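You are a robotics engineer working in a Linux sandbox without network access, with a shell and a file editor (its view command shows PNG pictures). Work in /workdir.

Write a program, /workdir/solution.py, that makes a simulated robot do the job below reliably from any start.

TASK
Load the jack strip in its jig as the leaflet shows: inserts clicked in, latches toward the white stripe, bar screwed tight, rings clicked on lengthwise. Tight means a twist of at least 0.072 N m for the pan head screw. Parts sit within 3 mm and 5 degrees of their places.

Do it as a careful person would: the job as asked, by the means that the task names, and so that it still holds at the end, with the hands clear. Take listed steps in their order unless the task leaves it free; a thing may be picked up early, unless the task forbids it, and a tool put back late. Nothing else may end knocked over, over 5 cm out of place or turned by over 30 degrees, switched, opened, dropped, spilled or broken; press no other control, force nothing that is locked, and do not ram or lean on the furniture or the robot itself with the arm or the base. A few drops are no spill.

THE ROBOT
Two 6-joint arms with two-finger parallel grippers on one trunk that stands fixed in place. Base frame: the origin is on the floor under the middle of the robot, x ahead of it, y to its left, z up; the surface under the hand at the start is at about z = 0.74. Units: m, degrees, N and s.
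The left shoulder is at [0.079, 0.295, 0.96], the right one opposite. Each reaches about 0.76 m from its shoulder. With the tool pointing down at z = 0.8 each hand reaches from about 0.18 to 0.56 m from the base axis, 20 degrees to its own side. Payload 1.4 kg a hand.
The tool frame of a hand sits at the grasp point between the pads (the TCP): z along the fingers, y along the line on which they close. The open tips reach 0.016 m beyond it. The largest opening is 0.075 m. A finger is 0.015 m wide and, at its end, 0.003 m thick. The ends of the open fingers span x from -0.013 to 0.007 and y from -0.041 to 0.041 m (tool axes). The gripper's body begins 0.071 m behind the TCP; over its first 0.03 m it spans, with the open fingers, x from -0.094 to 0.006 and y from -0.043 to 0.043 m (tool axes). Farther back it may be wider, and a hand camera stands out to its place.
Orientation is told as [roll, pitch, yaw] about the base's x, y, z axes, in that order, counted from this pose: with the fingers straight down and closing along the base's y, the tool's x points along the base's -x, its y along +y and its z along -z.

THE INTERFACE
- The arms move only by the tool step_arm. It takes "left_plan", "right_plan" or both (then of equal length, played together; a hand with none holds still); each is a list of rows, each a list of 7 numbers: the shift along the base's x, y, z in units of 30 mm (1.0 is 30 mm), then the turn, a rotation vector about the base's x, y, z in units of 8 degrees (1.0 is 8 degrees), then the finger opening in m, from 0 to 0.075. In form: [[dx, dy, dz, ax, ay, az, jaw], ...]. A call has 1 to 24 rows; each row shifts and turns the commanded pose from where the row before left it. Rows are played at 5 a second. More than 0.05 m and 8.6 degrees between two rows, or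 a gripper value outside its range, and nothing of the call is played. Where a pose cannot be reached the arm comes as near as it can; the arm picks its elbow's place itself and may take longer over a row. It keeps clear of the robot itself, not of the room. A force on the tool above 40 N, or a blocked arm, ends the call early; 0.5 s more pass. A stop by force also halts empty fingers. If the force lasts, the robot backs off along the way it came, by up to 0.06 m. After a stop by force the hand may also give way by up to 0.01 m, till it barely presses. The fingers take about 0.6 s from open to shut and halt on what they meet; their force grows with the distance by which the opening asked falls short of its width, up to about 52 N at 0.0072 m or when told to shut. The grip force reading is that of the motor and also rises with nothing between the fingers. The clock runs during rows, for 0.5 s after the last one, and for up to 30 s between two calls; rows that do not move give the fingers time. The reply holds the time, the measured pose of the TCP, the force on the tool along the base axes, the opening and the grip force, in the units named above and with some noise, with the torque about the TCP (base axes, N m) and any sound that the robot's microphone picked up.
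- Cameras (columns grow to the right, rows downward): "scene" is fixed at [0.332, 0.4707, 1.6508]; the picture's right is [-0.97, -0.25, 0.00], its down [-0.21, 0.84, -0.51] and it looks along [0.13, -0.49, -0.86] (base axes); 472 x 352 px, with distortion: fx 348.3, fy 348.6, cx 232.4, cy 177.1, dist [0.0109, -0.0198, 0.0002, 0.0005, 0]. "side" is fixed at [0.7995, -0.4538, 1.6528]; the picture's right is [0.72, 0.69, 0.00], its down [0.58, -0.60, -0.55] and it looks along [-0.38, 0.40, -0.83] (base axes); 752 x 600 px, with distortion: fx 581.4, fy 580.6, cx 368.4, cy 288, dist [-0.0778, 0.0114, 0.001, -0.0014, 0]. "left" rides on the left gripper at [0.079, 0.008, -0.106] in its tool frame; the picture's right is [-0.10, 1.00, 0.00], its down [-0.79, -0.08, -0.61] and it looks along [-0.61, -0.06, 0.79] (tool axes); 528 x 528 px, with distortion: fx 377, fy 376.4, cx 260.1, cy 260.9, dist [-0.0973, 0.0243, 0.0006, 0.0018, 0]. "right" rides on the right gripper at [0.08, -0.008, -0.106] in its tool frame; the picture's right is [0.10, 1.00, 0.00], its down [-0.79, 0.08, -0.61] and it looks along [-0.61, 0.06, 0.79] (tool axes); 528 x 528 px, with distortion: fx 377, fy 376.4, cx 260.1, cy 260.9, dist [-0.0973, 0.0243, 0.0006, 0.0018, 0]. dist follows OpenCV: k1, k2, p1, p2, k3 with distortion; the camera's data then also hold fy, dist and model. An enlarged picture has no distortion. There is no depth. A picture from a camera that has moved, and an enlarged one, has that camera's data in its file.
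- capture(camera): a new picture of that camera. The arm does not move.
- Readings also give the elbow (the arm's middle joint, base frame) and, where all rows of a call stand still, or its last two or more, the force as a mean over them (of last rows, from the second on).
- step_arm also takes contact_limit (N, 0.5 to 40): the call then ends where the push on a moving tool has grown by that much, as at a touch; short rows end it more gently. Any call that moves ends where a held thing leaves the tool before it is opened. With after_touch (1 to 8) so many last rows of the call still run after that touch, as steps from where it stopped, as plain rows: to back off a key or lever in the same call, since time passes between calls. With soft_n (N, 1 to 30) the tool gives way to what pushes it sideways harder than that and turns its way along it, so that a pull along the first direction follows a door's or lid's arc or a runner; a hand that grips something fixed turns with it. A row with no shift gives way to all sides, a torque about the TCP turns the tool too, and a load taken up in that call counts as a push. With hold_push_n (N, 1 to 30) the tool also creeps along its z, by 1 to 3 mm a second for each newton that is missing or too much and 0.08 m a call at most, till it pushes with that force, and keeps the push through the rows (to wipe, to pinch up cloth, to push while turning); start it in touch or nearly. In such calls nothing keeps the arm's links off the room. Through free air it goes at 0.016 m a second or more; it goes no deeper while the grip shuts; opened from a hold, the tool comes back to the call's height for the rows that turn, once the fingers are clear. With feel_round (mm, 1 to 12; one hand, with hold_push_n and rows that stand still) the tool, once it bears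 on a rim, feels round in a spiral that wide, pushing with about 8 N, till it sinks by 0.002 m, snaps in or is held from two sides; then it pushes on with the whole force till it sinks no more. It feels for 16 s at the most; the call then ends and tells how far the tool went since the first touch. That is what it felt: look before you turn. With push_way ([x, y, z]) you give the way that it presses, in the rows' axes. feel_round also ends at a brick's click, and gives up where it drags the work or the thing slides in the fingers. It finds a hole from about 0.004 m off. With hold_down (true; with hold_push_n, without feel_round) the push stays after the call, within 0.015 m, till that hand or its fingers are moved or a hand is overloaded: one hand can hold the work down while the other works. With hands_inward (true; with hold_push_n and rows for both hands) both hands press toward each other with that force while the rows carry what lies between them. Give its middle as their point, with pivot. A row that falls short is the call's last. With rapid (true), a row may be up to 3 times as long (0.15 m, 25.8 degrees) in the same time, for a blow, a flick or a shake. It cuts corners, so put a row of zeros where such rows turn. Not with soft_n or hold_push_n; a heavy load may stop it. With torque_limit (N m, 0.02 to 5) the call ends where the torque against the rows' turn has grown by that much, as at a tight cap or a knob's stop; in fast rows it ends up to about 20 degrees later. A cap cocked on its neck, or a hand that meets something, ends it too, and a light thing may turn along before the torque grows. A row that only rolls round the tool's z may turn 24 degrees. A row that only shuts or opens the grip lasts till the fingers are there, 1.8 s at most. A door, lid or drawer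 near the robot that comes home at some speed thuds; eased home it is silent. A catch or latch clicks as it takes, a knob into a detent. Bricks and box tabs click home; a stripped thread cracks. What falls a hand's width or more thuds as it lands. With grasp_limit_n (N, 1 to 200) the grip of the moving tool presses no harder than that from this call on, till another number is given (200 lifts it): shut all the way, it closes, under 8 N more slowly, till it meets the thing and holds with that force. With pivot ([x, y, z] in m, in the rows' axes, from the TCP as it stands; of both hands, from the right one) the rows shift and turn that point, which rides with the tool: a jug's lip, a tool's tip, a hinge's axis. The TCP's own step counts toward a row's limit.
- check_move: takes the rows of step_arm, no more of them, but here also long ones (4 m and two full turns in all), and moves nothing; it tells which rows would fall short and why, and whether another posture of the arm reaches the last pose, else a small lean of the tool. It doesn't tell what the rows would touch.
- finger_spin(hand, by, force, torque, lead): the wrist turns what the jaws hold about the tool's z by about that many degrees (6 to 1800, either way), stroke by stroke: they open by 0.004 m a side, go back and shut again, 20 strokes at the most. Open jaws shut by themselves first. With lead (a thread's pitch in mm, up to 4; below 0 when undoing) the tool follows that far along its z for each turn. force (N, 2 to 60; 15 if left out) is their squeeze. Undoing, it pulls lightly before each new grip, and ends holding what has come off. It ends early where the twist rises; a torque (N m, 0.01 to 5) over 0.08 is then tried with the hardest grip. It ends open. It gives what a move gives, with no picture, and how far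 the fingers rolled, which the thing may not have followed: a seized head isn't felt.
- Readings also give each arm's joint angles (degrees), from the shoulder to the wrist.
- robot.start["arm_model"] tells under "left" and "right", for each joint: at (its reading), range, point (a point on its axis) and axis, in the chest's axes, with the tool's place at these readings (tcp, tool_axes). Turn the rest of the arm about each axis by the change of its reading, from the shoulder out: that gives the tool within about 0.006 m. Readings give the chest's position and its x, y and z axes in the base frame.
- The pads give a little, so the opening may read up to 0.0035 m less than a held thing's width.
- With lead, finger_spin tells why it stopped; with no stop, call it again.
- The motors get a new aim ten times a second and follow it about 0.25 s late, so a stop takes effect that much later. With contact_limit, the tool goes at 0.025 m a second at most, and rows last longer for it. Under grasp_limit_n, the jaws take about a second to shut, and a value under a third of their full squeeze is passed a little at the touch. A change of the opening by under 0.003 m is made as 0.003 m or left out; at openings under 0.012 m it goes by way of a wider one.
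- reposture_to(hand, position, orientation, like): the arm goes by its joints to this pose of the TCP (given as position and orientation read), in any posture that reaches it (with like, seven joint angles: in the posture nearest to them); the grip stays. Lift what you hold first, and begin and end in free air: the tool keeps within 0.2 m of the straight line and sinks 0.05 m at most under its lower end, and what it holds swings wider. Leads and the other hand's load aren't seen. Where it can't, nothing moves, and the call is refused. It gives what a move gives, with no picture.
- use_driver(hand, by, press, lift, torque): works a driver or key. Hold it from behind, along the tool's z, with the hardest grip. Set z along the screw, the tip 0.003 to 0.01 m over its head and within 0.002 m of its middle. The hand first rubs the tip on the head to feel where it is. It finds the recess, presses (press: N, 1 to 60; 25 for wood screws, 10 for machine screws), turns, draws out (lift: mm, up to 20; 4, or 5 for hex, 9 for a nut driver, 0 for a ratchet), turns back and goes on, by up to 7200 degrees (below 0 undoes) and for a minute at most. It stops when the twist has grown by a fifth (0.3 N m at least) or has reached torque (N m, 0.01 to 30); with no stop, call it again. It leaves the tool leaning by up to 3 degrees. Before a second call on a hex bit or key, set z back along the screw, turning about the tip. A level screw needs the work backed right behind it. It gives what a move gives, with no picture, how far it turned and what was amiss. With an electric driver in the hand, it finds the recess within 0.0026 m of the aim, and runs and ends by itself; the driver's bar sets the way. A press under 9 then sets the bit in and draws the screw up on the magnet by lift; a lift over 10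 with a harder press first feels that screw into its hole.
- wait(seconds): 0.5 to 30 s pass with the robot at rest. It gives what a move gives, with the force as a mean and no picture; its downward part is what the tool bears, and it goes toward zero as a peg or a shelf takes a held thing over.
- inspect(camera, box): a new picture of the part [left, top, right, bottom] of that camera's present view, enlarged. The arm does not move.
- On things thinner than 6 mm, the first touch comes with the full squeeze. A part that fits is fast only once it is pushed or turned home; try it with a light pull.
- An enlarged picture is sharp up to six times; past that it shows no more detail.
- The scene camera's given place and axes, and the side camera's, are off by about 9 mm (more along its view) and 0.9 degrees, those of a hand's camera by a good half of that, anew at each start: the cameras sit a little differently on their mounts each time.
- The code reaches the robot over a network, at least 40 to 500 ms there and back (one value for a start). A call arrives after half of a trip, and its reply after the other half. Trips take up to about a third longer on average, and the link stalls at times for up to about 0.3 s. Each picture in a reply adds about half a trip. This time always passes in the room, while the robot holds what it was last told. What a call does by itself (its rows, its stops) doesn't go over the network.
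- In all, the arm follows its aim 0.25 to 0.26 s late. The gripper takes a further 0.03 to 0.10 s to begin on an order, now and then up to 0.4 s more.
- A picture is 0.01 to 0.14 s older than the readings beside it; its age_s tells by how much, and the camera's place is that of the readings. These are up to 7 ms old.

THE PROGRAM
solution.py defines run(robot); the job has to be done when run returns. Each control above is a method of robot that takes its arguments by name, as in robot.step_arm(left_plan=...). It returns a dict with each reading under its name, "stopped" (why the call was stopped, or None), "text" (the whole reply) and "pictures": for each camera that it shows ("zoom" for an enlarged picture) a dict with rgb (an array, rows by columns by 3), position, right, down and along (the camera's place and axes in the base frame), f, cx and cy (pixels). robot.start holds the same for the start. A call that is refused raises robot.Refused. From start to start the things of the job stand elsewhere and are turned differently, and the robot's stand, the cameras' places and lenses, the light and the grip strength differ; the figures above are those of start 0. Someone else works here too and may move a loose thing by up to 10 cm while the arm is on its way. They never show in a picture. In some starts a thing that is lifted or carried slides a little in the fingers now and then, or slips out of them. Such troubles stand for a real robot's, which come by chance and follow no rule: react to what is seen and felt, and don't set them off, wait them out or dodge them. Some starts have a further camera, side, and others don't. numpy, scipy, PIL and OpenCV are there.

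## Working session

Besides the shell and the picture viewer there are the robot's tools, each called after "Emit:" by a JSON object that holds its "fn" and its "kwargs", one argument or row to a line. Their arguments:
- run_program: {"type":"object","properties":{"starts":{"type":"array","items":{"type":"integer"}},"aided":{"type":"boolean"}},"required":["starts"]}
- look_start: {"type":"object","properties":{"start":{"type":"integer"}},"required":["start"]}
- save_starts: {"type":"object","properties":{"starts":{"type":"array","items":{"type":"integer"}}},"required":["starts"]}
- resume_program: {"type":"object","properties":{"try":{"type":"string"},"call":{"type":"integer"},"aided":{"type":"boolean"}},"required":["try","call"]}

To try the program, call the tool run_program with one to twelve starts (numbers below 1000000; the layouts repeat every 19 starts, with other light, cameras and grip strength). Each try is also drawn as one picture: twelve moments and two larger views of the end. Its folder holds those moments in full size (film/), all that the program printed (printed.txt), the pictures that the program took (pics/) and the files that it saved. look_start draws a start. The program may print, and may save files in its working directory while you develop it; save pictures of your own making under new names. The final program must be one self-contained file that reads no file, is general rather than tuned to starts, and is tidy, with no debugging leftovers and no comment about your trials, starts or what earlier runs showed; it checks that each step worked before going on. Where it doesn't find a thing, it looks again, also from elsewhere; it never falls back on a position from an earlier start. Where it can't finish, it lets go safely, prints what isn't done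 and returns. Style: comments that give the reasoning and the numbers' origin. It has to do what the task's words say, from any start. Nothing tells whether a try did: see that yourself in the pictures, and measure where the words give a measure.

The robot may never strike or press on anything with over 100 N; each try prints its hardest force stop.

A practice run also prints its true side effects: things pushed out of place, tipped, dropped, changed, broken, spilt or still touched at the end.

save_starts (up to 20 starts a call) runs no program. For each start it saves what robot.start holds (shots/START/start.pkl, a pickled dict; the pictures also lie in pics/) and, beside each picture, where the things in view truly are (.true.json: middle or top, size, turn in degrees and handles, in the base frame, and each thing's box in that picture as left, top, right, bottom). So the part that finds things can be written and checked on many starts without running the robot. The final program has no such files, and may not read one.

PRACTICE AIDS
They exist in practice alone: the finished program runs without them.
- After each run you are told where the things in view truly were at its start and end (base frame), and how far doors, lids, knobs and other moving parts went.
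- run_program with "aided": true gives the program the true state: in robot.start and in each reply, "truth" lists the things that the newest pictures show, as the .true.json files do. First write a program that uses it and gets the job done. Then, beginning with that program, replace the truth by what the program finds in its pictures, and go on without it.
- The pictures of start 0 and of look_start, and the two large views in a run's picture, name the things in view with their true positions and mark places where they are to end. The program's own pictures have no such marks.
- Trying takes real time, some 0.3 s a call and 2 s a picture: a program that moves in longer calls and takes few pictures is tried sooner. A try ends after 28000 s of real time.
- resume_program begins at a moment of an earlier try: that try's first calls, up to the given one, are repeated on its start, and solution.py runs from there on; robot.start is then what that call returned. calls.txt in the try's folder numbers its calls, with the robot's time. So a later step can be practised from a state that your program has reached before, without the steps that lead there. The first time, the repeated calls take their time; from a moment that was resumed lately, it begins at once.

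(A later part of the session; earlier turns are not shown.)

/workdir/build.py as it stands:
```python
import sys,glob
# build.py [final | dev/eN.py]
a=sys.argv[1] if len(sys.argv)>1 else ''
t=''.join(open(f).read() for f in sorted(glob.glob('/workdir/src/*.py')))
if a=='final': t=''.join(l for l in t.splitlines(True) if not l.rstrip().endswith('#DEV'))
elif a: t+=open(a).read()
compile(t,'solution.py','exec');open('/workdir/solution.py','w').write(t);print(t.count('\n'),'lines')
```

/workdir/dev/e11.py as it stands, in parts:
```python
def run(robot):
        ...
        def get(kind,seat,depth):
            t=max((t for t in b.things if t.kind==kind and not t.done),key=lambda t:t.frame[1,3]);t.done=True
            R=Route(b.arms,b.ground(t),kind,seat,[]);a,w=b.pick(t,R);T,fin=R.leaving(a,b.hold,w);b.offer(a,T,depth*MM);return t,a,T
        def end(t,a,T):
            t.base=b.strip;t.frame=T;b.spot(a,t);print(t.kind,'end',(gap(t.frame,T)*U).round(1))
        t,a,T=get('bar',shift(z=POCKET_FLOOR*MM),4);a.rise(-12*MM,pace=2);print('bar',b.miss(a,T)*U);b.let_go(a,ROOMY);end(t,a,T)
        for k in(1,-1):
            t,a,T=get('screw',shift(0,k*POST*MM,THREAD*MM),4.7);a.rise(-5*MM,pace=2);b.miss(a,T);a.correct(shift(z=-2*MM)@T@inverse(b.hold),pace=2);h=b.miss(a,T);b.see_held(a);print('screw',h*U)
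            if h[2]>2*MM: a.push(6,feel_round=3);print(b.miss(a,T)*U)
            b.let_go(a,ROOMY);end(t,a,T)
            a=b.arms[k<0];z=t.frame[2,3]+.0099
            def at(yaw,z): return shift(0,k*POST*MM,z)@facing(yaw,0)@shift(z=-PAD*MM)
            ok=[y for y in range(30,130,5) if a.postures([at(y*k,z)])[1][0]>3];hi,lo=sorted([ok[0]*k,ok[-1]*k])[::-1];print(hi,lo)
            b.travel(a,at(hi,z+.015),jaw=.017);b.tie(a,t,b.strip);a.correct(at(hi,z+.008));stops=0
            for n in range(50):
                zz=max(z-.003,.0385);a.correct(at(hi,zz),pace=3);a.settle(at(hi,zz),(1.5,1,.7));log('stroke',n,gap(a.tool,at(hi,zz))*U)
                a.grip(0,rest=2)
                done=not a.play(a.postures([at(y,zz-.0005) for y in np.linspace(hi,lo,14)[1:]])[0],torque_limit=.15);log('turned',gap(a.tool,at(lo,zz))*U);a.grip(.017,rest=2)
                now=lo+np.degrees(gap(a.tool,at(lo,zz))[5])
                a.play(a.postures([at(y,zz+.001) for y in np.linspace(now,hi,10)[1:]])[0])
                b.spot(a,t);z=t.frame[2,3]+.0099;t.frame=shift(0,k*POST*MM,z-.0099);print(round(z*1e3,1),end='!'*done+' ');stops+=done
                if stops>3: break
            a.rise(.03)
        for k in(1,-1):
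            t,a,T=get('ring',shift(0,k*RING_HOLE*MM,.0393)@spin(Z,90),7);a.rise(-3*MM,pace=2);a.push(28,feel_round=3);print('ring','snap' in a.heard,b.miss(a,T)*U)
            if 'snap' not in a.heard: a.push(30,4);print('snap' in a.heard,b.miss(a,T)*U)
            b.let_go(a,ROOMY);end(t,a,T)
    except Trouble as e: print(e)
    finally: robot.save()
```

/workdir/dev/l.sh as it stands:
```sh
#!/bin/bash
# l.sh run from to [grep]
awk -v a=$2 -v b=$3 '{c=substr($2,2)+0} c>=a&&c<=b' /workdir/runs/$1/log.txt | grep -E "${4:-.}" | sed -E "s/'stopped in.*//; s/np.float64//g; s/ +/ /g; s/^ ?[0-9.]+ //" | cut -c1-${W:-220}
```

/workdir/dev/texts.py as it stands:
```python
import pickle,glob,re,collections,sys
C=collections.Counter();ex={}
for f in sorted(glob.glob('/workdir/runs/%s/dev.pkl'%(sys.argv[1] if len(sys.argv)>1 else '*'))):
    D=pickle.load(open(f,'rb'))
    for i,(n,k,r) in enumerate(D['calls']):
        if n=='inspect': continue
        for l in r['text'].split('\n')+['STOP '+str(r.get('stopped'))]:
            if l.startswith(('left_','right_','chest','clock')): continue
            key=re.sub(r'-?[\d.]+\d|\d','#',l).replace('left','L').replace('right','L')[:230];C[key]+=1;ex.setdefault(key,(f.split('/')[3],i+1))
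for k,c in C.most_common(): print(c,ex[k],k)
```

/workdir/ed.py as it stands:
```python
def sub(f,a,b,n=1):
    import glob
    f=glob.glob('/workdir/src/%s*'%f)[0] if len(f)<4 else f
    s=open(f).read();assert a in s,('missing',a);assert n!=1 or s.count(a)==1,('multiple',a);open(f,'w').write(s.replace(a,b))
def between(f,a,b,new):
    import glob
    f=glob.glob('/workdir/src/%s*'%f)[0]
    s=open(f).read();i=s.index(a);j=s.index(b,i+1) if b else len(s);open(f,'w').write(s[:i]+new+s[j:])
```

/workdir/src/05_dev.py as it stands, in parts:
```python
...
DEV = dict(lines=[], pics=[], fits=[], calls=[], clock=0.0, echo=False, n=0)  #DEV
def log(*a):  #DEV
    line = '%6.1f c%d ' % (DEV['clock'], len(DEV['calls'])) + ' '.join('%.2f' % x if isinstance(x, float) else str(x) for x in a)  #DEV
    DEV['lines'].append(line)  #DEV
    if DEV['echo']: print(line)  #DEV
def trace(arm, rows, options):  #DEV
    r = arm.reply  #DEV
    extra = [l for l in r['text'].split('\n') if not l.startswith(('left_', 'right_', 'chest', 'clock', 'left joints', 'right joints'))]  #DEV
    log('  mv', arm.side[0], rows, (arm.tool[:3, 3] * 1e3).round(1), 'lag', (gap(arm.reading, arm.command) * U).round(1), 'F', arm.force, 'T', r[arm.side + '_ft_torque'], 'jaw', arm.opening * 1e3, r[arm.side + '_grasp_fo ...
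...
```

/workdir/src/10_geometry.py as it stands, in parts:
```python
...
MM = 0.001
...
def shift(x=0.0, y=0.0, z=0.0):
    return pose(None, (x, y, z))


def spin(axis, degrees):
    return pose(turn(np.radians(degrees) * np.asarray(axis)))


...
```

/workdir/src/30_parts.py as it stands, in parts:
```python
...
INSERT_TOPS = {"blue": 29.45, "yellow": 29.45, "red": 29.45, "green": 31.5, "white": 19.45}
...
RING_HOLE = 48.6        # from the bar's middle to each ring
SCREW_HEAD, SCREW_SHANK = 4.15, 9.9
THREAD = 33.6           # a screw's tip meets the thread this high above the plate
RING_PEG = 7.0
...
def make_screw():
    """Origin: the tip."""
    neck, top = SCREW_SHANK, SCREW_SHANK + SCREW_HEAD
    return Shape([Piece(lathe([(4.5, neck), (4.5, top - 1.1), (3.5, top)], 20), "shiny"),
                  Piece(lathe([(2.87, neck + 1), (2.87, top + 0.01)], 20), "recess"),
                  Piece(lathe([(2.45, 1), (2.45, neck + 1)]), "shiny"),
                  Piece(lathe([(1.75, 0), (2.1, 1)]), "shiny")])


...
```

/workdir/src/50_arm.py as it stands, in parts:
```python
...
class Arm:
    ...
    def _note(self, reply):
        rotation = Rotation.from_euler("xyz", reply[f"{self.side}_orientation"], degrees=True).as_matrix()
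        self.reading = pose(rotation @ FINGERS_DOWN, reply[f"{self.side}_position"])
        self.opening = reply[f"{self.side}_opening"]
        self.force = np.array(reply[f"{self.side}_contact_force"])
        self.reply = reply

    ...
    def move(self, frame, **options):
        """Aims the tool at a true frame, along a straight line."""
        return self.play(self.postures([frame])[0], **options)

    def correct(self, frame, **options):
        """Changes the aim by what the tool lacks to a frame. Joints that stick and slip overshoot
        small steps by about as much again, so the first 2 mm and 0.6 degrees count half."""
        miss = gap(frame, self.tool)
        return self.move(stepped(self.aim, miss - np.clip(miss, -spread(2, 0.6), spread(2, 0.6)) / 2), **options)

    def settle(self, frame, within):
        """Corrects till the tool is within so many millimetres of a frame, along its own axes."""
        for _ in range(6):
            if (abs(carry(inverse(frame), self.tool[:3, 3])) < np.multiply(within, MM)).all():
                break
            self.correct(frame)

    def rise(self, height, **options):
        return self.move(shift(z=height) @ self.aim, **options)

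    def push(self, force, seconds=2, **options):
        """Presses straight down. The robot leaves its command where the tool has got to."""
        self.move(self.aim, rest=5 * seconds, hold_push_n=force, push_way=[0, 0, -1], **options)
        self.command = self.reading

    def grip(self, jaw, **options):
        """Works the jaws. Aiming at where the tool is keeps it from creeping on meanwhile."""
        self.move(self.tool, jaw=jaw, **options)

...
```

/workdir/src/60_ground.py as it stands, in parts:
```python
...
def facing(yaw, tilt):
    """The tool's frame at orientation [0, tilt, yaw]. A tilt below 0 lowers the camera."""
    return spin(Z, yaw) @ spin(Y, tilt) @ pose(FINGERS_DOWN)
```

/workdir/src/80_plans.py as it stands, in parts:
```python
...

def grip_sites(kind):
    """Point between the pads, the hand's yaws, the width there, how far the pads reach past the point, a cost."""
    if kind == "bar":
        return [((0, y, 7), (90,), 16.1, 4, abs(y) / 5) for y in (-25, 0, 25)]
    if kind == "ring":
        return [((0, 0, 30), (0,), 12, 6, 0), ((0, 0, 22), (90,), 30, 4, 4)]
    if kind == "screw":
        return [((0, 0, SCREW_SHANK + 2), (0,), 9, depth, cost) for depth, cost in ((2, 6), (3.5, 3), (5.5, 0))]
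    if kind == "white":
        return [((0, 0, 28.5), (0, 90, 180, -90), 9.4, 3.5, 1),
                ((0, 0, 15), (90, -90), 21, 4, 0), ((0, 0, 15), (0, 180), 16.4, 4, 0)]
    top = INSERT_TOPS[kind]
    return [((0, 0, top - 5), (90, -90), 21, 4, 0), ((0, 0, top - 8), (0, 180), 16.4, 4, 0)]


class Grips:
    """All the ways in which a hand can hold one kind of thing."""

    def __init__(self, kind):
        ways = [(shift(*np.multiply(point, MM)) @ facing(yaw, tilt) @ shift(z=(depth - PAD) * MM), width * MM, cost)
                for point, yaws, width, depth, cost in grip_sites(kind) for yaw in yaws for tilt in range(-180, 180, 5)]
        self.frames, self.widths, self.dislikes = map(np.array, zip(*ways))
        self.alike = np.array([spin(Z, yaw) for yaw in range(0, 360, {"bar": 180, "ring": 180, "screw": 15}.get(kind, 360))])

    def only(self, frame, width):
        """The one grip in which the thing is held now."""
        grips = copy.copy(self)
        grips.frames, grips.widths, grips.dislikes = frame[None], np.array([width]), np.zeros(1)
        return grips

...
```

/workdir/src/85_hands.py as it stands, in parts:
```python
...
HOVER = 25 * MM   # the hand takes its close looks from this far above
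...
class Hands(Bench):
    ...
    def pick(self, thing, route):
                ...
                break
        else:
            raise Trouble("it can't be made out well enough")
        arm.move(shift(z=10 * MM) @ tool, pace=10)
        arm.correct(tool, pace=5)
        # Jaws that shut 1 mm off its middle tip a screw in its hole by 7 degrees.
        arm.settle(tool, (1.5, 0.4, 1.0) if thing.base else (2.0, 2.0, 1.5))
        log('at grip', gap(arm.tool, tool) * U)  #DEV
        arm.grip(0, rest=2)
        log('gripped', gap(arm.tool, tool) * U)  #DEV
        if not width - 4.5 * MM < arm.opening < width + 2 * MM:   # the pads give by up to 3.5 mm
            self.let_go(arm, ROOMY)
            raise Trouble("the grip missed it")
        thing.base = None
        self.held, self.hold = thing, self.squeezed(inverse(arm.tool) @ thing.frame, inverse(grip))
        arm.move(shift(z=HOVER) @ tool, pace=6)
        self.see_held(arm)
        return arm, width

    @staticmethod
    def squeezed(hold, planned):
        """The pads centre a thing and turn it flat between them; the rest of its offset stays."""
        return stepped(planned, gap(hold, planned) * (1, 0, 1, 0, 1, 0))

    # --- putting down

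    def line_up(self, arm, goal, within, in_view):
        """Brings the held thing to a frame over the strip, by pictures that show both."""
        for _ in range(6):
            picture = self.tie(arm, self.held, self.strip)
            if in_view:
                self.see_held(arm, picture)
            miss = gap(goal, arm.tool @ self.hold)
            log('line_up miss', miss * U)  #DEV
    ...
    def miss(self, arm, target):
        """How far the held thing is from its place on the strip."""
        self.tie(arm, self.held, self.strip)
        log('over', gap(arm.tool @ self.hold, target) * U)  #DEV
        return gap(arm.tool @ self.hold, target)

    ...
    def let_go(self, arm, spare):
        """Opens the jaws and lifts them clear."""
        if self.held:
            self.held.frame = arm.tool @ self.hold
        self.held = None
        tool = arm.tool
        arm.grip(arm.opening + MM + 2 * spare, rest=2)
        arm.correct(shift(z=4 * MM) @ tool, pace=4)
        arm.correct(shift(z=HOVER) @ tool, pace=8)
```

```bash
cd /workdir && cat > /tmp/ed2.py <<'E'
import sys; sys.path.insert(0,'/workdir')
from ed import *
sub('30','SCREW_HEAD, SCREW_SHANK = 4.15, 9.9\nTHREAD = 33.6 ','SCREW_HEAD, SCREW_SHANK = 4.1, 9.85\nTHREAD = 34.0 ')
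sub('30','[(4.5, neck), (4.5, top - 1.1), (3.5, top)]','[(4.56, neck), (4.56, top - 1.1), (3.65, top)]')
sub('30','[(2.45, 1), (2.45, neck + 1)]','[(2.5, 1), (2.5, neck + 1)]')
sub('50','''        """Works the jaws. Aiming at where the tool is keeps it from creeping on meanwhile."""
        self.move(self.tool, jaw=jaw, **options)''','''        self.move(self.aim, jaw=jaw, **options)''')
between('50','    def push(self','    def grip(self','''    def feel_in(self, force):
        """Feels round for a hole below and pushes home. The robot then leaves its command where the
        tool has got to, or, if it found nothing, 5 mm lower."""
        unfinished = self.move(self.aim, rest=10, hold_push_n=force, push_way=[0, 0, -1], feel_round=3)
        self.command = shift(z=-5 * MM * unfinished) @ self.reading

    def reset_aim(self):
        """Rows only add to the robot's command; this sets it. For use in free air."""
        position, orientation = (self.reply[f"{self.side}_{name}"] for name in ("position", "orientation"))
        self._note(self.reply)
        self.command = self.reading
        self._note(self.robot.reposture_to(hand=self.side, position=position, orientation=orientation))
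        trace(self, 0, 'reset')  #DEV

''')
between('80','def grip_sites','    def only(','''def grip_sites(kind):
    """A point of the thing, the hand's yaws, the width there, the point's x and z in the tool's frame, a cost."""
    if kind == "bar":
        return [((0, y, 7), (90,), 16.1, (0, 12), abs(y) / 5) for y in (-25, 0, 25)]
    if kind == "ring":
        return [((0, 0, 30), (0,), 12, (0, 10), 0), ((0, 0, 22), (90,), 30, (0, 12), 4)]
    if kind == "screw":   # the jaws spit out a head that is less than 3 mm inside the pads' edges
        places = ((0, 10), 0), ((2.5, 11.2), 1), ((-3, 11.2), 1), ((0, 12), 4), ((3.3, 12.4), 7), ((-4, 12.4), 7)
        return [((0, 0, SCREW_SHANK + 2), (0,), 9, place, cost) for place, cost in places]
    if kind == "white":
        return [((0, 0, 28.5), (0, 90, 180, -90), 9.4, (0, 12), 1),
                ((0, 0, 15), (90, -90), 21, (0, 12), 0), ((0, 0, 15), (0, 180), 16.4, (0, 12), 0)]
    top = INSERT_TOPS[kind]
    return [((0, 0, top - 5), (90, -90), 21, (0, 12), 0), ((0, 0, top - 8), (0, 180), 16.4, (0, 12), 0)]


class Grips:
    """All the ways in which a hand can hold one kind of thing."""

    def __init__(self, kind):
        ways = [(shift(*np.multiply(point, MM)) @ facing(yaw, tilt) @ shift(-x * MM, 0, -z * MM), width * MM, cost)
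                for point, yaws, width, (x, z), cost in grip_sites(kind) for yaw in yaws for tilt in range(-180, 180, 5)]
        self.frames, self.widths, self.dislikes = map(np.array, zip(*ways))
        self.alike = np.array([spin(Z, yaw) for yaw in range(0, 360, {"bar": 180, "ring": 180, "screw": 15}.get(kind, 360))])

''')
sub('85','''        arm.grip(0, rest=2)
        log('gripped\'''','''        self.pinch(arm, width)
        log('gripped\'''')
sub('85','''    @staticmethod
    def squeezed''','''    @staticmethod
    def pinch(arm, width):
        """Shuts the jaws on a width; on a small round thing more gently, by aiming only 5 mm inside it."""
        arm.grip(width - 5 * MM if width < 10 * MM else 0, rest=3)

    @staticmethod
    def squeezed''')
sub('85','''        arm.correct(shift(z=HOVER) @ tool, pace=8)
''','''        arm.correct(shift(z=HOVER) @ tool, pace=8)
        arm.reset_aim()
''')
f='/workdir/dev/e11.py'
sub(f,"            if h[2]>2*MM: a.push(6,feel_round=3);print(b.miss(a,T)*U)\n","")
sub(f,"zz=max(z-.003,.0385)","zz=max(z-.003,.0398)")
sub(f,"a.settle(at(hi,zz),(1.5,1,.7))","a.settle(at(hi,zz),(1.5,1.5,.7))")
sub(f,"a.grip(0,rest=2)\n","b.pinch(a,.009)\n")
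sub(f,"torque_limit=.15","torque_limit=.3")
sub(f,"range(50)","range(52)")
sub(f,"a.push(28,feel_round=3)","a.feel_in(28)")
sub(f,"a.push(30,4);print('snap' in a.heard,b.miss(a,T)*U)","a.rise(-.018,pace=2,rest=3);print('snap' in a.heard,a.force);a.rise(.021);print(b.miss(a,T)*U)")
E
python3 /tmp/ed2.py && python3 build.py dev/e11.py
```

```text
1532 lines
```

Emit:
{"fn": "run_program", "kwargs": {
  "starts": [25,27,30],
  "aided": true
}}

```text
start 25: the program ran to its end; ended at 1087 s after 741 calls; force stops 2, the hardest at 40 N; side effects: none; picture: runs/015_start25/film.png
truly, at the start (base frame, m): cable support bar middle [0.559, 0.192, 0.746], turned -20.0 degrees; blue data jack middle [0.55, 0.316, 0.755], turned -82.0 degrees; yellow phone jack middle [0.584, -0.161, 0.755], turned -83.0 degrees; white coax coupler middle [0.399, 0.301, 0.757], turned -111.0 degrees; blue data jack middle [0.395, -0.273, 0.755], turned 11.0 degrees; green fiber coupler middle [0.425, -0.336, 0.756], turned -117.0 degrees; red alarm jack middle [0.45, 0.278, 0.755], turned 63.0 degrees; blue data jack middle [0.501, 0.316, 0.755], turned -121.0 degrees; white coax coupler middle [0.663, -0.201, 0.757], turned -53.0 degrees; yellow phone jack middle [0.482, -0.323, 0.755], turned -1.0 degrees; green fiber coupler middle [0.519, -0.217, 0.756], turned -127.0 degrees; pan head screw middle [0.6, 0.36, 0.757], turned -90.0 degrees; orange cable ring middle [0.6, -0.245, 0.762], turned 0.0 degrees; pan head screw middle [0.6, 0.31, 0.757], turned -90.0 degrees; orange cable ring middle [0.6, -0.295, 0.762], turned 0.0 degrees; cross screwdriver middle [0.489, -0.413, 0.755], turned -15.0 degrees
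truly, at the end (base frame, m): cable support bar middle [0.505, -0.001, 0.809], turned -90.0 degrees; blue data jack middle [0.55, 0.316, 0.755], turned -82.0 degrees; yellow phone jack middle [0.584, -0.161, 0.755], turned -83.0 degrees; white coax coupler middle [0.399, 0.301, 0.757], turned -111.0 degrees; blue data jack middle [0.395, -0.273, 0.755], turned 11.0 degrees; green fiber coupler middle [0.425, -0.336, 0.756], turned -117.0 degrees; red alarm jack middle [0.45, 0.278, 0.755], turned 63.0 degrees; blue data jack middle [0.501, 0.316, 0.755], turned -121.0 degrees; white coax coupler middle [0.663, -0.201, 0.757], turned -53.0 degrees; yellow phone jack middle [0.482, -0.323, 0.755], turned -1.0 degrees; green fiber coupler middle [0.519, -0.217, 0.756], turned -127.0 degrees; pan head screw middle [0.505, 0.112, 0.804], turned 163.0 degrees; orange cable ring middle [0.6, -0.245, 0.762], turned 0.0 degrees; pan head screw middle [0.504, -0.112, 0.809], turned -180.0 degrees; orange cable ring middle [0.6, -0.295, 0.762], turned 0.0 degrees; cross screwdriver middle [0.489, -0.413, 0.755], turned -15.0 degrees
18 79
bar [ 0.17  0.96  0.44  0.17 -0.15  0.1 ]
bar end [ 0.2  0.1 -0.7 -0.7 -0.1  0.2]
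screw [ 0.04 -0.29  1.12 -0.14  0.   -0.04]
screw end [-0.1 -0.3 -0.  -0.2 -0.2  0.1]
95 30
44.1 43.8 43.4 43.3 43.1 43.0 42.9 43.0 42.9 42.7 42.5 42.2 41.9 42.5 42.1 41.9 41.7 41.5 41.1 41.2 41.0 40.8 41.1 40.7 40.5 40.3 40.1 40.0 39.9 39.8 39.8 40.3 39.7 39.1 38.9 38.6 38.7 39.0 38.8 38.6 38.6 38.6 39.0 38.8 38.6 38.5 38.5 38.4 38.5 38.4 38.5 38.5 screw [ 0.03  0.77 -0.51  0.34 -0.14  0.18]
screw end [-0.   0.4 -0.7 -0.8  0.3 -0.1]
-30 -95
the right arm was stopped on its way

start 27: the program ran to its end; ended at 1885 s after 1176 calls; force stops 3, the hardest at 40 N; side effects: none; picture: runs/015_start27/film.png
truly, at the start (base frame, m): cable support bar middle [0.528, 0.209, 0.746], turned -7.0 degrees; blue data jack middle [0.366, 0.177, 0.755], turned -77.0 degrees; yellow phone jack middle [0.597, -0.125, 0.755], turned -57.0 degrees; white coax coupler middle [0.533, 0.35, 0.757], turned -103.0 degrees; blue data jack middle [0.355, -0.296, 0.755], turned 16.0 degrees; green fiber coupler middle [0.441, -0.35, 0.756], turned -95.0 degrees; red alarm jack middle [0.548, 0.313, 0.755], turned 88.0 degrees; blue data jack middle [0.358, 0.279, 0.755], turned -91.0 degrees; white coax coupler middle [0.41, -0.109, 0.757], turned -56.0 degrees; yellow phone jack middle [0.509, -0.242, 0.755], turned 4.0 degrees; green fiber coupler middle [0.548, -0.247, 0.756], turned -76.0 degrees; pan head screw middle [0.6, 0.36, 0.757], turned -90.0 degrees; orange cable ring middle [0.6, -0.245, 0.762], turned 0.0 degrees; pan head screw middle [0.6, 0.31, 0.757], turned -90.0 degrees; orange cable ring middle [0.6, -0.295, 0.762], turned 0.0 degrees; cross screwdriver middle [0.675, -0.417, 0.755], turned 8.0 degrees
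truly, at the end (base frame, m): cable support bar middle [0.505, 0.001, 0.81], turned -90.0 degrees; blue data jack middle [0.366, 0.177, 0.755], turned -77.0 degrees; yellow phone jack middle [0.597, -0.125, 0.755], turned -57.0 degrees; white coax coupler middle [0.533, 0.35, 0.757], turned -103.0 degrees; blue data jack middle [0.355, -0.296, 0.755], turned 16.0 degrees; green fiber coupler middle [0.441, -0.35, 0.756], turned -95.0 degrees; red alarm jack middle [0.548, 0.313, 0.755], turned 88.0 degrees; blue data jack middle [0.358, 0.279, 0.755], turned -91.0 degrees; white coax coupler middle [0.41, -0.109, 0.757], turned -56.0 degrees; yellow phone jack middle [0.509, -0.242, 0.755], turned 4.0 degrees; green fiber coupler middle [0.548, -0.247, 0.756], turned -76.0 degrees; pan head screw middle [0.505, 0.112, 0.805], turned -41.0 degrees; orange cable ring middle [0.505, 0.051, 0.826], turned 91.0 degrees; pan head screw middle [0.505, -0.112, 0.804], turned 30.0 degrees; orange cable ring middle [0.505, -0.049, 0.825], turned 90.0 degrees; jack strip middle [0.505, 0.0, 0.784], turned -90.0 degrees
18 84
bar [0.35 1.16 0.56 0.07 0.84 0.04]
bar end [ 0.4 -0.  -0.9 -0.7  0.1 -0. ]
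screw [ 0.1  -0.13  0.15 -0.48  0.12  0.26]
screw end [ 0.1 -0.1 -0.9 -0.4 -0.2  0.1]
90 30
44.0 43.8 43.6 43.7 43.7 43.2 42.9 42.7 43.0 42.7 42.6 42.7 42.3 42.2 42.3 42.3 41.9 41.5! 41.4 41.2 41.1 41.3 40.9 40.7 40.6 40.4 40.3 40.2 40.2! 40.6 40.2 40.0 39.7 39.6! 39.8! screw [ 0.28  0.56  0.51 -0.05  0.27 -0.36]
screw end [ 0.   0.5 -0.5 -0.9  0.1  0.1]
-30 -95
43.0 43.2 43.0 43.0 43.7 43.2 42.8 42.7 42.9 42.8 42.7 42.7 42.5 42.5 42.3 42.2 41.9 41.8 41.6 42.3 41.1 41.8 41.3 41.4 41.5 41.4 41.3 41.7 41.5 41.6! 41.6! 41.5 40.8 41.1 40.9 40.8 40.5 40.5 40.5 40.3 40.4 40.1 39.6 39.4 39.2 39.0 38.6 38.7 38.6 38.4 38.5 38.5 ring False [ 1.57  1.47  6.78  1.64 -0.59 -0.86]
False [-3.2 -8.7 28.2]
[ 1.63  1.57  6.68  1.23 -0.58 -0.48]
ring end [ 0.1  1.7  1.6 -0.4  0.3  1.3]
ring True [-0.06 -0.84  0.02  0.1   0.07 -0.26]
ring end [-0.  -0.4 -0.5  0.1 -0.  -0.2]

start 30: the program ran to its end; ended at 2003 s after 1273 calls; force stops 3, the hardest at 89 N; side effects: none; picture: runs/015_start30/film.png
truly, at the start (base frame, m): cable support bar middle [0.525, 0.184, 0.746], turned -15.0 degrees; blue data jack middle [0.473, 0.253, 0.755], turned -116.0 degrees; yellow phone jack middle [0.382, -0.211, 0.755], turned -31.0 degrees; white coax coupler middle [0.424, 0.305, 0.757], turned -87.0 degrees; blue data jack middle [0.484, -0.215, 0.755], turned -24.0 degrees; green fiber coupler middle [0.465, -0.345, 0.756], turned -76.0 degrees; red alarm jack middle [0.529, 0.261, 0.755], turned 121.0 degrees; blue data jack middle [0.489, 0.312, 0.755], turned -128.0 degrees; white coax coupler middle [0.417, -0.264, 0.757], turned -117.0 degrees; yellow phone jack middle [0.465, -0.264, 0.755], turned 15.0 degrees; green fiber coupler middle [0.529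, -0.22, 0.756], turned -121.0 degrees; pan head screw middle [0.6, 0.36, 0.757], turned -90.0 degrees; orange cable ring middle [0.6, -0.245, 0.762], turned 0.0 degrees; pan head screw middle [0.6, 0.31, 0.757], turned -90.0 degrees; orange cable ring middle [0.6, -0.295, 0.762], turned 0.0 degrees; cross screwdriver middle [0.553, -0.429, 0.755], turned 13.0 degrees
truly, at the end (base frame, m): cable support bar middle [0.419, 0.021, 0.748], turned -81.0 degrees; blue data jack middle [0.473, 0.253, 0.755], turned -116.0 degrees; yellow phone jack middle [0.382, -0.211, 0.755], turned -31.0 degrees; white coax coupler middle [0.424, 0.305, 0.757], turned -87.0 degrees; blue data jack middle [0.484, -0.215, 0.755], turned -24.0 degrees; green fiber coupler middle [0.465, -0.345, 0.756], turned -76.0 degrees; red alarm jack middle [0.529, 0.261, 0.755], turned 121.0 degrees; blue data jack middle [0.489, 0.312, 0.755], turned -128.0 degrees; white coax coupler middle [0.417, -0.264, 0.757], turned -117.0 degrees; yellow phone jack middle [0.465, -0.264, 0.755], turned 15.0 degrees; green fiber coupler middle [0.529, -0.22, 0.756], turned -121.0 degrees; pan head screw middle [0.457, 0.14, 0.814], turned -178.0 degrees; orange cable ring middle [0.513, 0.058, 0.774], turned 57.0 degrees; pan head screw middle [0.496, -0.108, 0.764], turned -119.0 degrees; orange cable ring middle [0.509, -0.049, 0.78], turned 89.0 degrees; jack strip middle [0.485, 0.032, 0.789], turned -75.0 degrees
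18 80
bar [-13.16  32.92 -10.44   7.69   2.28   0.51]
bar end [0. 0. 0. 0. 0. 0.]
screw [ 0.02  0.71 -0.14 -0.07 -0.09 -0.18]
screw end [ 0.   0.7 -0.1 -0.6  0.1 -0.1]
95 30
43.8 44.3 43.9 43.6 43.5 43.7 43.2 43.5 43.0 42.7 44.1 42.7 42.9 42.5 42.2 42.3 42.4 42.4 41.7 41.9 42.0 42.0 42.0 41.2 40.6 40.2 40.2 43.0 44.4 44.4 46.9 46.9 46.9 46.9 45.6 44.2 44.2 47.3 50.0 52.0 52.0 52.0 54.7 54.7 54.7! 54.7 54.7 54.7 54.7 54.7 54.7 54.7 screw [ 0.43  0.05 -1.26 -0.01 -0.23 -0.04]
screw end [0. 0. 0. 0. 0. 0.]
-30 -95
43.9 43.9 43.9 43.9 43.9 43.9 43.9 43.9 43.9 43.9 43.9 43.9 43.9 43.9 43.9 43.9 43.9 43.9 43.9 43.9 43.9 43.9 43.9 43.9 43.9 43.9 43.9 43.9 43.9 43.9 43.9 43.9 43.9 43.9 43.9 43.9 43.9 43.9 43.9 43.9 43.9 43.9 43.9 43.9 43.9 43.9 43.9 43.9 43.9 43.9 43.9 43.9 ring False [ -0.18   3.11 -44.95   1.74  -2.38   0.27]
False [-2.4 -5.6 28.5]
[  0.3    3.83 -43.68   1.82  -2.37   0.25]
ring end [0. 0. 0. 0. 0. 0.]
ring False [ -0.09   3.03 -48.01   0.48  -2.47  -1.2 ]
False [-2.2 -4.5 28. ]
[  0.77   3.48 -47.82   0.19  -2.91  -0.81]
ring end [0. 0. 0. 0. 0. 0.]
```

```bash
cd /workdir/dev && python3 texts.py '015*'; grep -h "passed its limit\|blocked" ../runs/015*/log.txt | sed -E 's/ +/ /g' | cut -c1-200; n=$(grep -m1 "take bar" ../runs/015_start30/log.txt | awk '{print substr($2,2)}'); W=210 ./l.sh 015_start30 $n $((n+45)) | sed -E 's/ T \[[^]]*\]//'
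```

```text
2339 ('015_start25', 1) L joints allow a turn about the tool's z of: [#, #]
2336 ('015_start25', 1) STOP None
2063 ('015_start25', 262) stops so far: #, the hardest at # N
8 ('015_start25', 262) stopped in row # (L hand): the force on the tool passed its limit at # N (the readings are from after the stop); the commanded pose is now the measured one
8 ('015_start25', 262) STOP stopped in row # (L hand): the force on the tool passed its limit at # N (the readings are from after the stop); the commanded pose is now the measured one
6 ('015_start27', 309) stopped in row # (L hand): the torque grew by the amount asked; the commanded pose is now the measured one
6 ('015_start27', 309) STOP stopped in row # (L hand): the torque grew by the amount asked; the commanded pose is now the measured one
4 ('015_start27', 1127) the L tool went since the first touch: [#, #, #]
1 ('015_start25', 741) L hand out of reach, approached as far as the arm can: row # (row #: the arm would meet the robot's body; short by # m and # degrees)
1 ('015_start25', 741) stopped in row # (L hand): the arm was blocked (arm near the robot's body); the commanded pose is now the measured one
1 ('015_start25', 741) STOP stopped in row # (L hand): the arm was blocked (arm near the robot's body); the commanded pose is now the measured one
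1 ('015_start27', 1170) heard: snap
1 ('015_start27', 1170) stopped in row # (L hand): it sank and bears again, or is held from two sides; the commanded pose is now the measured one
1 ('015_start27', 1170) STOP stopped in row # (L hand): it sank and bears again, or is held from two sides; the commanded pose is now the measured one
 410.2 c262 mv l 4 [ 2.3 110.1 57.5] lag [16.6 -5.7 1.1 -1.1 -3.6 -0.8] F [ 3.7 -1.8 -0.3] T [-0.03, -0.06, 0.06] jaw 7.80 46.00 stopped in row 1 (left hand): the force on the tool passed its limit at
 672.4 c440 mv l 3 [ -1. 112.6 58.3] lag [-0.9 0.6 2.9 -0.3 0.7 -0.5] F [ 8.7 -2.4 4.7] T [0.02, -0.03, 0.0] jaw 17.00 0.10 stopped in row 1 (left hand): the force on the tool passed its limit at 40 N
1086.8 c741 mv r 69 [-372.6 -334.2 174.7] lag [-370.2 -214.6 126.5 15.6 27. -0.3] F [-0.1 1.2 -2.3] T [-0.01, 0.01, -0.01] jaw 17.50 0.00 stopped in row 21 (right hand): the arm was blocked (arm near 
 265.4 c148 mv l 3 [ -3.2 115.8 58.7] lag [ 1.4 2.8 3.9 -0.1 -0.1 -0.2] F [-5.7 2.8 -0.6] T [0.01, -0.02, 0.0] jaw 21.00 0.00 stopped in row 1 (left hand): the force on the tool passed its limit at 40
1163.7 c698 mv r 4 [ 5. -115.4 56.8] lag [ 41.7 -3. 0.6 -0.6 -10.3 -1.8] F [10.4 1.9 4.4] T [-0.06, 0.15, 0.05] jaw 7.80 46.00 stopped in row 1 (right hand): the force on the tool passed its limit at 
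1591.2 c976 mv r 4 [ 4.7 -114.6 56. ] lag [41.3 -2.5 -0. -0.9 -9.7 -2.3] F [7.5 1.2 3.7] T [-0.06, -0.02, 0.0] jaw 8.00 23.00 stopped in row 1 (right hand): the force on the tool passed its limit at 4
 207.2 c108 mv l 3 [-7.7 59.1 59.2] lag [-17.6 113.9 -26.1 27.2 5.8 6.9] F [ 1.2 1.6 -0.1] T [0.03, -0.01, 0.01] jaw 15.00 56.60 stopped in row 2 (left hand): the force on the tool passed its limit at
 216.4 c116 mv l 4 [-13.9 63.6 52.4] lag [-37.3 105. -25.1 24. 8.9 2.4] F [ 6.3 -2.2 -0.3] T [0.16, 0.08, -0.15] jaw 15.10 56.80 stopped in row 3 (left hand): the force on the tool passed its limit at
1001.2 c632 mv l 15 [-30.1 92.5 30.9] lag [ 23.1 -37.2 93.8 -3.1 -9.9 2.1] F [ 3.7 -1.4 0.2] T [-0.03, 0.02, -0.03] jaw 3.90 0.10 {'torque_limit': 0.3} stopped in row 15 (left hand): the force on the 
c80 scan p44
c80 take bar 8.10 left 16.10 [ 0. -20. -16.]
c80 travel left height 117.87
c81 mv l 38 [-33.8 220.6 137.2] lag [-31.8 44. 20.5 -6.3 -1.6 -39.2] F [-9.9 1.6 -2.2] jaw 75.00 0.20 
c82 mv l 38 [ -0.8 176.8 117.5] lag [ 0.3 0.2 -0.3 -0.2 -0. -0.4] F [-6.3 2.3 -0.5] jaw 75.00 0.20 
c83 fit bar p45 bar [ 16.7 182.3 -29.9 0.1 0.6 -105.6] 0.42 [11.01 -1.2 -0.49 0.09 0. -0.01]
c83 travel left height 33.57
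c84 mv l 22 [-11. 191.4 14.8] lag [ 0.3 1.4 1.2 -0.2 -0.2 0.6] F [-0.9 -0.7 2.5] jaw 27.90 0.10 
c85 fit spot p46 bar [ 17.5 182.6 -30.9 0.8 -0.3 -105.3] 0.65 [ 0.75 0.28 -1.02 -0.25 -0.97 0.29]
c86 mv l 2 [-10.1 190.9 -2.2] lag [ 0.8 0.7 0.7 -0.1 -0.2 0.2] F [ 2. -0.7 1.2] jaw 27.90 0.00 
c87 mv l 2 [-10.9 190.5 -12.3] lag [ 0.3 0.6 0.4 -0.1 0. 0.2] F [-0.3 0.1 1.8] jaw 27.90 0.10 
c87 at grip [-0.04 0.3 0.61 -0.01 0.1 0.11]
c88 TRUE cable support bar [0.525, 0.185, 0.746] -16.00 0
c88 mv l 4 [-10.9 190.1 -12.3] lag [ 0.3 0.2 0.4 0. -0. 0.3] F [-2.7 0.9 2.5] jaw 15.20 57.20 
c88 gripped [-0.04 -0.11 0.62 0.08 0.08 0.15]
c89 TRUE cable support bar [0.524, 0.185, 0.765] -16.00 0
c89 mv l 5 [-11.4 190. 8.9] lag [-0.6 -0.2 -3.1 0.2 0.4 0.1] F [ 5.6 -0.2 -3.7] jaw 15.20 56.50 
c90 fit held p47 bar [ 18.3 182.2 -10.5 0.5 0.1 -105.8] 0.51 [-1.58 -0.1 1.21 0.2 0.12 0.54] [-22.52 -0.1 28.88]
c90 leaving [(0.9883302063597832)]
c90 travel left height 72.04
c91 TRUE cable support bar [0.506, 0.014, 0.817] -89.00 7
c91 TRUE jack strip [0.504, -0.001, 0.784] -90.00 0
c91 mv l 21 [-0. 39.2 66.9] lag [ 0.3 8.1 -1.6 1.8 0. 0.8] F [-6.7 7.3 -0.2] jaw 14.90 56.70 
c92 fit tie p48 strip [-1.8 -4.9 1. -0.1 -0.4 -0.3] 0.61 [-2.14 -4.83 1. ]
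c92 fit held p49 bar [ 1.8 14.5 42.1 -0.2 10. -178.7] 0.50 [ 1.19 0. 3.08 -0.4 4.4 0.23] [-21.33 -0.1 31.97]
c92 line_up miss [ -1.82 -14.5 7.18 -6.43 -0.14 -1. ]
c93 TRUE cable support bar [0.503, 0.014, 0.813] -89.00 5
c93 TRUE jack strip [0.505, -0.001, 0.784] -90.00 0
c93 mv l 2 [-0.7 44.2 62.4] lag [-1.7 19.6 -7.5 5.5 0.4 1.5] F [ 9.3 -1.5 -1.9] jaw 14.90 57.00 
c94 fit tie p50 strip [ 0. -1.2 1.4 -0.2 -0.2 -0.1] 0.60 [-0.08 -1.07 1.31]
c94 fit held p51 bar [ -0.9 15.6 38.9 -0.7 6.9 -178.7] 0.57 [ 0.53 0.24 -0.37 -0.14 0.24 0.02] [-20.8 0.14 31.59]
c94 line_up miss [ 0.86 -15.65 10.45 -4.43 -0.47 -1.17]
c95 TRUE cable support bar [0.503, 0.014, 0.816] -89.00 4
c95 TRUE jack strip [0.504, -0.001, 0.786] -90.00 1
c95 mv l 2 [-1.7 43.8 64.1] lag [ -3.3 31.3 -11.5 8.3 0.6 2.2] F [ 8.7 2.2 -1.6] jaw 15.00 56.90 
c96 fit tie p52 strip [-0.1 -3.8 1. 0.1 0.2 -0.2] 0.55 [ 0.07 -3.88 1.03]
c96 fit held p53 bar [ -1.8 17.7 41.6 0.1 5.4 -178.7] 0.57 [ 0.31 0.1 -0.15 -0.41 0.47 0.13] [-20.49 0.24 31.45]
c96 line_up miss [ 1.76 -17.73 7.72 -3.47 0.06 -1.23]
c97 TRUE cable support bar [0.504, 0.011, 0.821] -89.00 6
c97 TRUE jack strip [0.505, -0.003, 0.794] -90.00 4
c97 mv l 3 [-0.8 43.1 68.4] lag [ -3.4 42.1 -10.7 10.7 0.9 2.5] F [0.9 9.9 1.1] jaw 14.90 57.40 
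c98 fit tie p54 strip [-0. 0.3 0.4 0.2 0.5 -0.4] 0.39 [0.44 0.12 0.46]
c98 fit held p55 bar [ -2. 14.6 46.4 -0.6 7.7 -178.7] 0.56 [ 1.43 -0.15 -0.33 0.47 2.42 -0.14] [-19.06 0.09 31.12]
c98 line_up miss [ 2. -14.55 2.94 -4.94 -0.35 -1.15]
c99 TRUE cable support bar [0.503, 0.012, 0.817] -89.00 5
c99 TRUE jack strip [0.505, -0.002, 0.79] -90.00 3
c99 mv l 2 [-3. 43. 62.8] lag [ -6.1 54. -15.6 13.6 1.7 3.4] F [12.5 11.5 5.5] jaw 14.90 56.80 
c100 fit tie p56 strip [-1. -1.2 -0.3 -0.2 -0. -0.1] 0.47 [-1.05 -1.04 -0.3 ]
c100 fit held p57 bar [ -2.3 13.5 41.8 -2. 4.7 -178.6] 0.54 [-1. -0.02 1.3 0.14 -0.24 0.03] [-20.07 0.07 32.43]
c100 line_up miss [ 2.32 -13.53 7.48 -3.04 -1.28 -1.3 ]
c101 mv l 2 [-2.4 42.7 62.9] lag [ -7.9 64.3 -20.4 16.3 2.5 4.4] F [ 4.9 19.2 4.5] jaw 14.90 56.90 
c102 fit tie p58 strip [-0.3 -0.5 0.1 -0.2 -0. -0.1] 0.47 [-0.27 -0.34 0.08]
c102 fit held p59 bar [ -2.3 10.9 40.7 -2. 4.3 -178.7] 0.54 [-1.05 -0.04 1.39 0.15 -0.31 0.01] [-21.11 0.03 33.82]
c102 line_up miss [ 2.28 -10.94 8.57 -2.74 -1.31 -1.26]
c103 TRUE cable support bar [0.503, 0.013, 0.817] -89.00 5
c103 mv l 2 [-2. 42.1 63.5] lag [ -9.1 72.5 -25.6 18.3 3. 5.4] F [ 5.5 19.8 3.9] jaw 14.90 57.00 
c104 TRUE cable support bar [0.503, 0.013, 0.815] -89.00 4
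c104 TRUE jack strip [0.505, -0.001, 0.788] -90.00 2
c104 mv l 2 [-2.2 42.6 60.6] lag [ -9.2 73. -22.5 18.3 3. 5.4] F [10.3 18.4 6. ] jaw 15.00 57.20 
c105 fit tie p60 strip [-0.5 -5.8 -0.5 -0.1 -0. 0. ] 0.49 [-0.55 -5.72 -0.5 ]
c105 fit held p61 bar [ -2.1 18.1 40.4 -1.3 4. -178.8] 0.55 [ 1.26 -0.06 -2.06 -0.08 -0.05 0.07] [-19.85 -0.03 31.76]
c105 line_up miss [ 2.12 -18.08 2.88 -2.56 -0.84 -1.16]
c106 TRUE jack strip [0.505, -0.002, 0.788] -90.00 2
c106 mv l 3 [-2.5 45.5 60.6] lag [-11.3 86.5 -23.7 21. 4.1 6. ] F [-8.4 34.2 7.3] jaw 15.00 57.30 
c107 fit tie p62 strip [-0.8 -2.8 -0.7 -0.1 0.1 -0.2] 0.51 [-0.76 -2.68 -0.75]
c107 fit held p63 bar [ -2.1 18.1 40.4 -2.3 4.6 -178.8] 0.56 [ 0.05 -0.04 0.13 0.09 0.02 0.06] [-19.8 -0.07 31.88]
c107 line_up miss [ 2.12 -18.14 2.94 -2.92 -1.5 -1.15]
c108 TRUE cable support bar [0.494, 0.014, 0.812] -90.00 6
c108 mv l 3 [-7.7 59.1 59.2] lag [-17.6 113.9 -26.1 27.2 5.8 6.9] F [ 1.2 1.6 -0.1] jaw 15.00 56.60 stopped in row 2 (left hand): the force on the tool passed its limit at 40 N (the readin
c109 TRUE cable support bar [0.495, 0.014, 0.812] -90.00 6
c109 fit tie p64 strip [ 3.2 -0.9 -0.7 0.1 -0. 0.9] 0.53 [ 2.71 -1.06 -0.65]
c109 fit held p65 bar [ -10.4 31.7 37.8 -4.1 8.6 -179.2] 0.58 [ 0.01 0.09 -0.61 0.17 -0.6 -0.05] [-19.79 0.02 31.28]
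c109 line_up miss [ 10.39 -31.68 5.52 -5.47 -2.61 -0.51]
c110 TRUE cable support bar [0.494, 0.013, 0.81] -89.00 6
c110 TRUE jack strip [0.505, -0.001, 0.787] -90.00 1
c110 mv l 4 [-10.6 55.8 57.3] lag [-9. 24.4 -3.7 5. 2.5 0.6] F [-12.9 18.9 2.2] jaw 15.00 57.10 ['stops so far: 1, the hardest at 40 N']
c111 fit tie p66 strip [-0.3 -1.2 0.1 0. 0.4 -0.2] 0.50 [-0.04 -1.14 0.15]
c111 fit held p67 bar [ -11.6 28.3 35.2 -4.5 8.2 -178.6] 0.57 [-0.03 0. -0.19 0.21 -0.25 -0.17] [-19.82 0.03 31.09]
c111 line_up miss [ 11.57 -28.31 8.15 -5.27 -2.85 -1.12]
c112 TRUE cable support bar [0.495, 0.014, 0.806] -89.00 5
c112 mv l 4 [-10.2 55. 53.3] lag [-18.2 48.1 -11.3 10.4 4.4 1.8] F [-12.5 23.9 4.1] jaw 15.00 56.80 ['stops so far: 1, the hardest at 40 N']
c113 fit tie p68 strip [-0.4 -3.8 0.1 -0.2 -0.2 -0.1] 0.55 [-0.47 -3.69 -0.07]
c113 fit held p69 bar [ -10.2 30.3 31.6 -3.7 6.8 -178.5] 0.59 [-0.34 -0.16 -0.65 0.11 -1.53 0.24] [-20.17 -0.14 30.45]
c113 line_up miss [ 10.24 -30.3 11.68 -4.39 -2.38 -1.35]
c114 TRUE cable support bar [0.497, 0.014, 0.808] -90.00 7
c114 TRUE jack strip [0.505, -0.001, 0.786] -90.00 1
c114 mv l 4 [-7.6 54.2 56.5] lag [-24.9 71.7 -16.3 16.2 6.7 2.6] F [-12.9 32.1 6.9] jaw 15.10 57.40 ['stops so far: 1, the hardest at 40 N']
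c115 fit tie p70 strip [ 0.3 -0.8 0.7 -0. 0.3 -0.2] 0.47 [ 0.56 -0.77 0.78]
c115 fit held p71 bar [ -8.8 27. 33.5 -2.9 7.9 -179.1] 0.60 [-0.21 -0.18 -0.19 -0.28 -0.91 0.91] [-20.38 -0.31 30.25]
c115 line_up miss [ 8.85 -27.04 9.83 -5.02 -1.85 -0.68]
c116 TRUE cable support bar [0.49, 0.014, 0.803] -90.00 8
c116 mv l 4 [-13.9 63.6 52.4] lag [-37.3 105. -25.1 24. 8.9 2.4] F [ 6.3 -2.2 -0.3] jaw 15.10 56.80 stopped in row 3 (left hand): the force on the tool passed its limit at 40 N (the readin
c117 TRUE cable support bar [0.493, 0.013, 0.799] -89.00 10
c117 mv l 6 [-12. 62.7 46.7] lag [ 1.9 -1. 6.2 -0.4 -0.5 0.5] F [-1.1 2.1 6.4] jaw 15.00 57.10 ['stops so far: 2, the hardest at 40 N']
c118 fit tie p72 strip [ 0.8 3.3 -1.4 0. 0. 0.4] 0.50 [ 0.5 3.15 -1.37]
c118 over [-13.16 32.92 -10.44 7.69 2.28 0.51]
c119 TRUE cable support bar [0.487, 0.015, 0.795] -88.00 36
c119 mv l 3 [-13.1 62.1 48.1] lag [ 1.2 1.5 6.3 0.1 -0.4 0.6] F [ 2.8 -0.7 0. ] jaw 28.10 0.40 ['stops so far: 2, the hardest at 40 N']
c120 TRUE cable support bar [0.492, 0.016, 0.774] -85.00 0
c120 mv l 1 [-7.1 51.6 48.9] lag [ 7. -8.5 3.6 -2.4 -1.2 0.5] F [-8.8 5.1 0.5] jaw 28.10 0.10 ['stops so far: 2, the hardest at 40 N']
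c121 mv l 4 [-13.7 57.9 68.6] lag [ 5.2 -10.4 -0.2 -3. -0.9 0.5] F [ 6.1 -3.2 -1.6] jaw 28.10 0.10 ['stops so far: 2, the hardest at 40 N']
c122 mv l 0 [-13.8 58.1 68. ] lag [-0.1 0.2 -0.6 -0. 0.1 0.1] F [-0.5 0.8 0. ] jaw 28.10 0.10 reset ['stops so far: 2, the hardest at 40 N']
c123 fit tie p74 strip [ 0.8 -3.3 1.2 0.1 0.3 0. ] 0.37 [ 1.05 -3.39 1.24]
c123 fit spot p75 bar [ -1.8 -1.9 35. 0.3 -0.4 -179.9] 0.21 [-1.76 -1.88 -0.28 -0.25 -0.19 0.1 ]
c123 take screw 2.42 left 9.00 [ -0. 5. 122.]
c123 travel left height 78.88
c124 mv l 51 [ 17.1 171.2 75.6] lag [ -71. -189.8 46.7 -4.1 -12.3 -108.6] F [ 2.2 -0.8 0.7] jaw 21.00 0.10 ['stops so far: 2, the hardest at 40 N']
c125 mv l 51 [ 76. 359.5 59.4] lag [-10.6 -4.6 30.8 -1.1 3.1 -0.8] F [ 5.7 0.4 -1.2] jaw 21.00 0.00 ['stops so far: 2, the hardest at 40 N']
```

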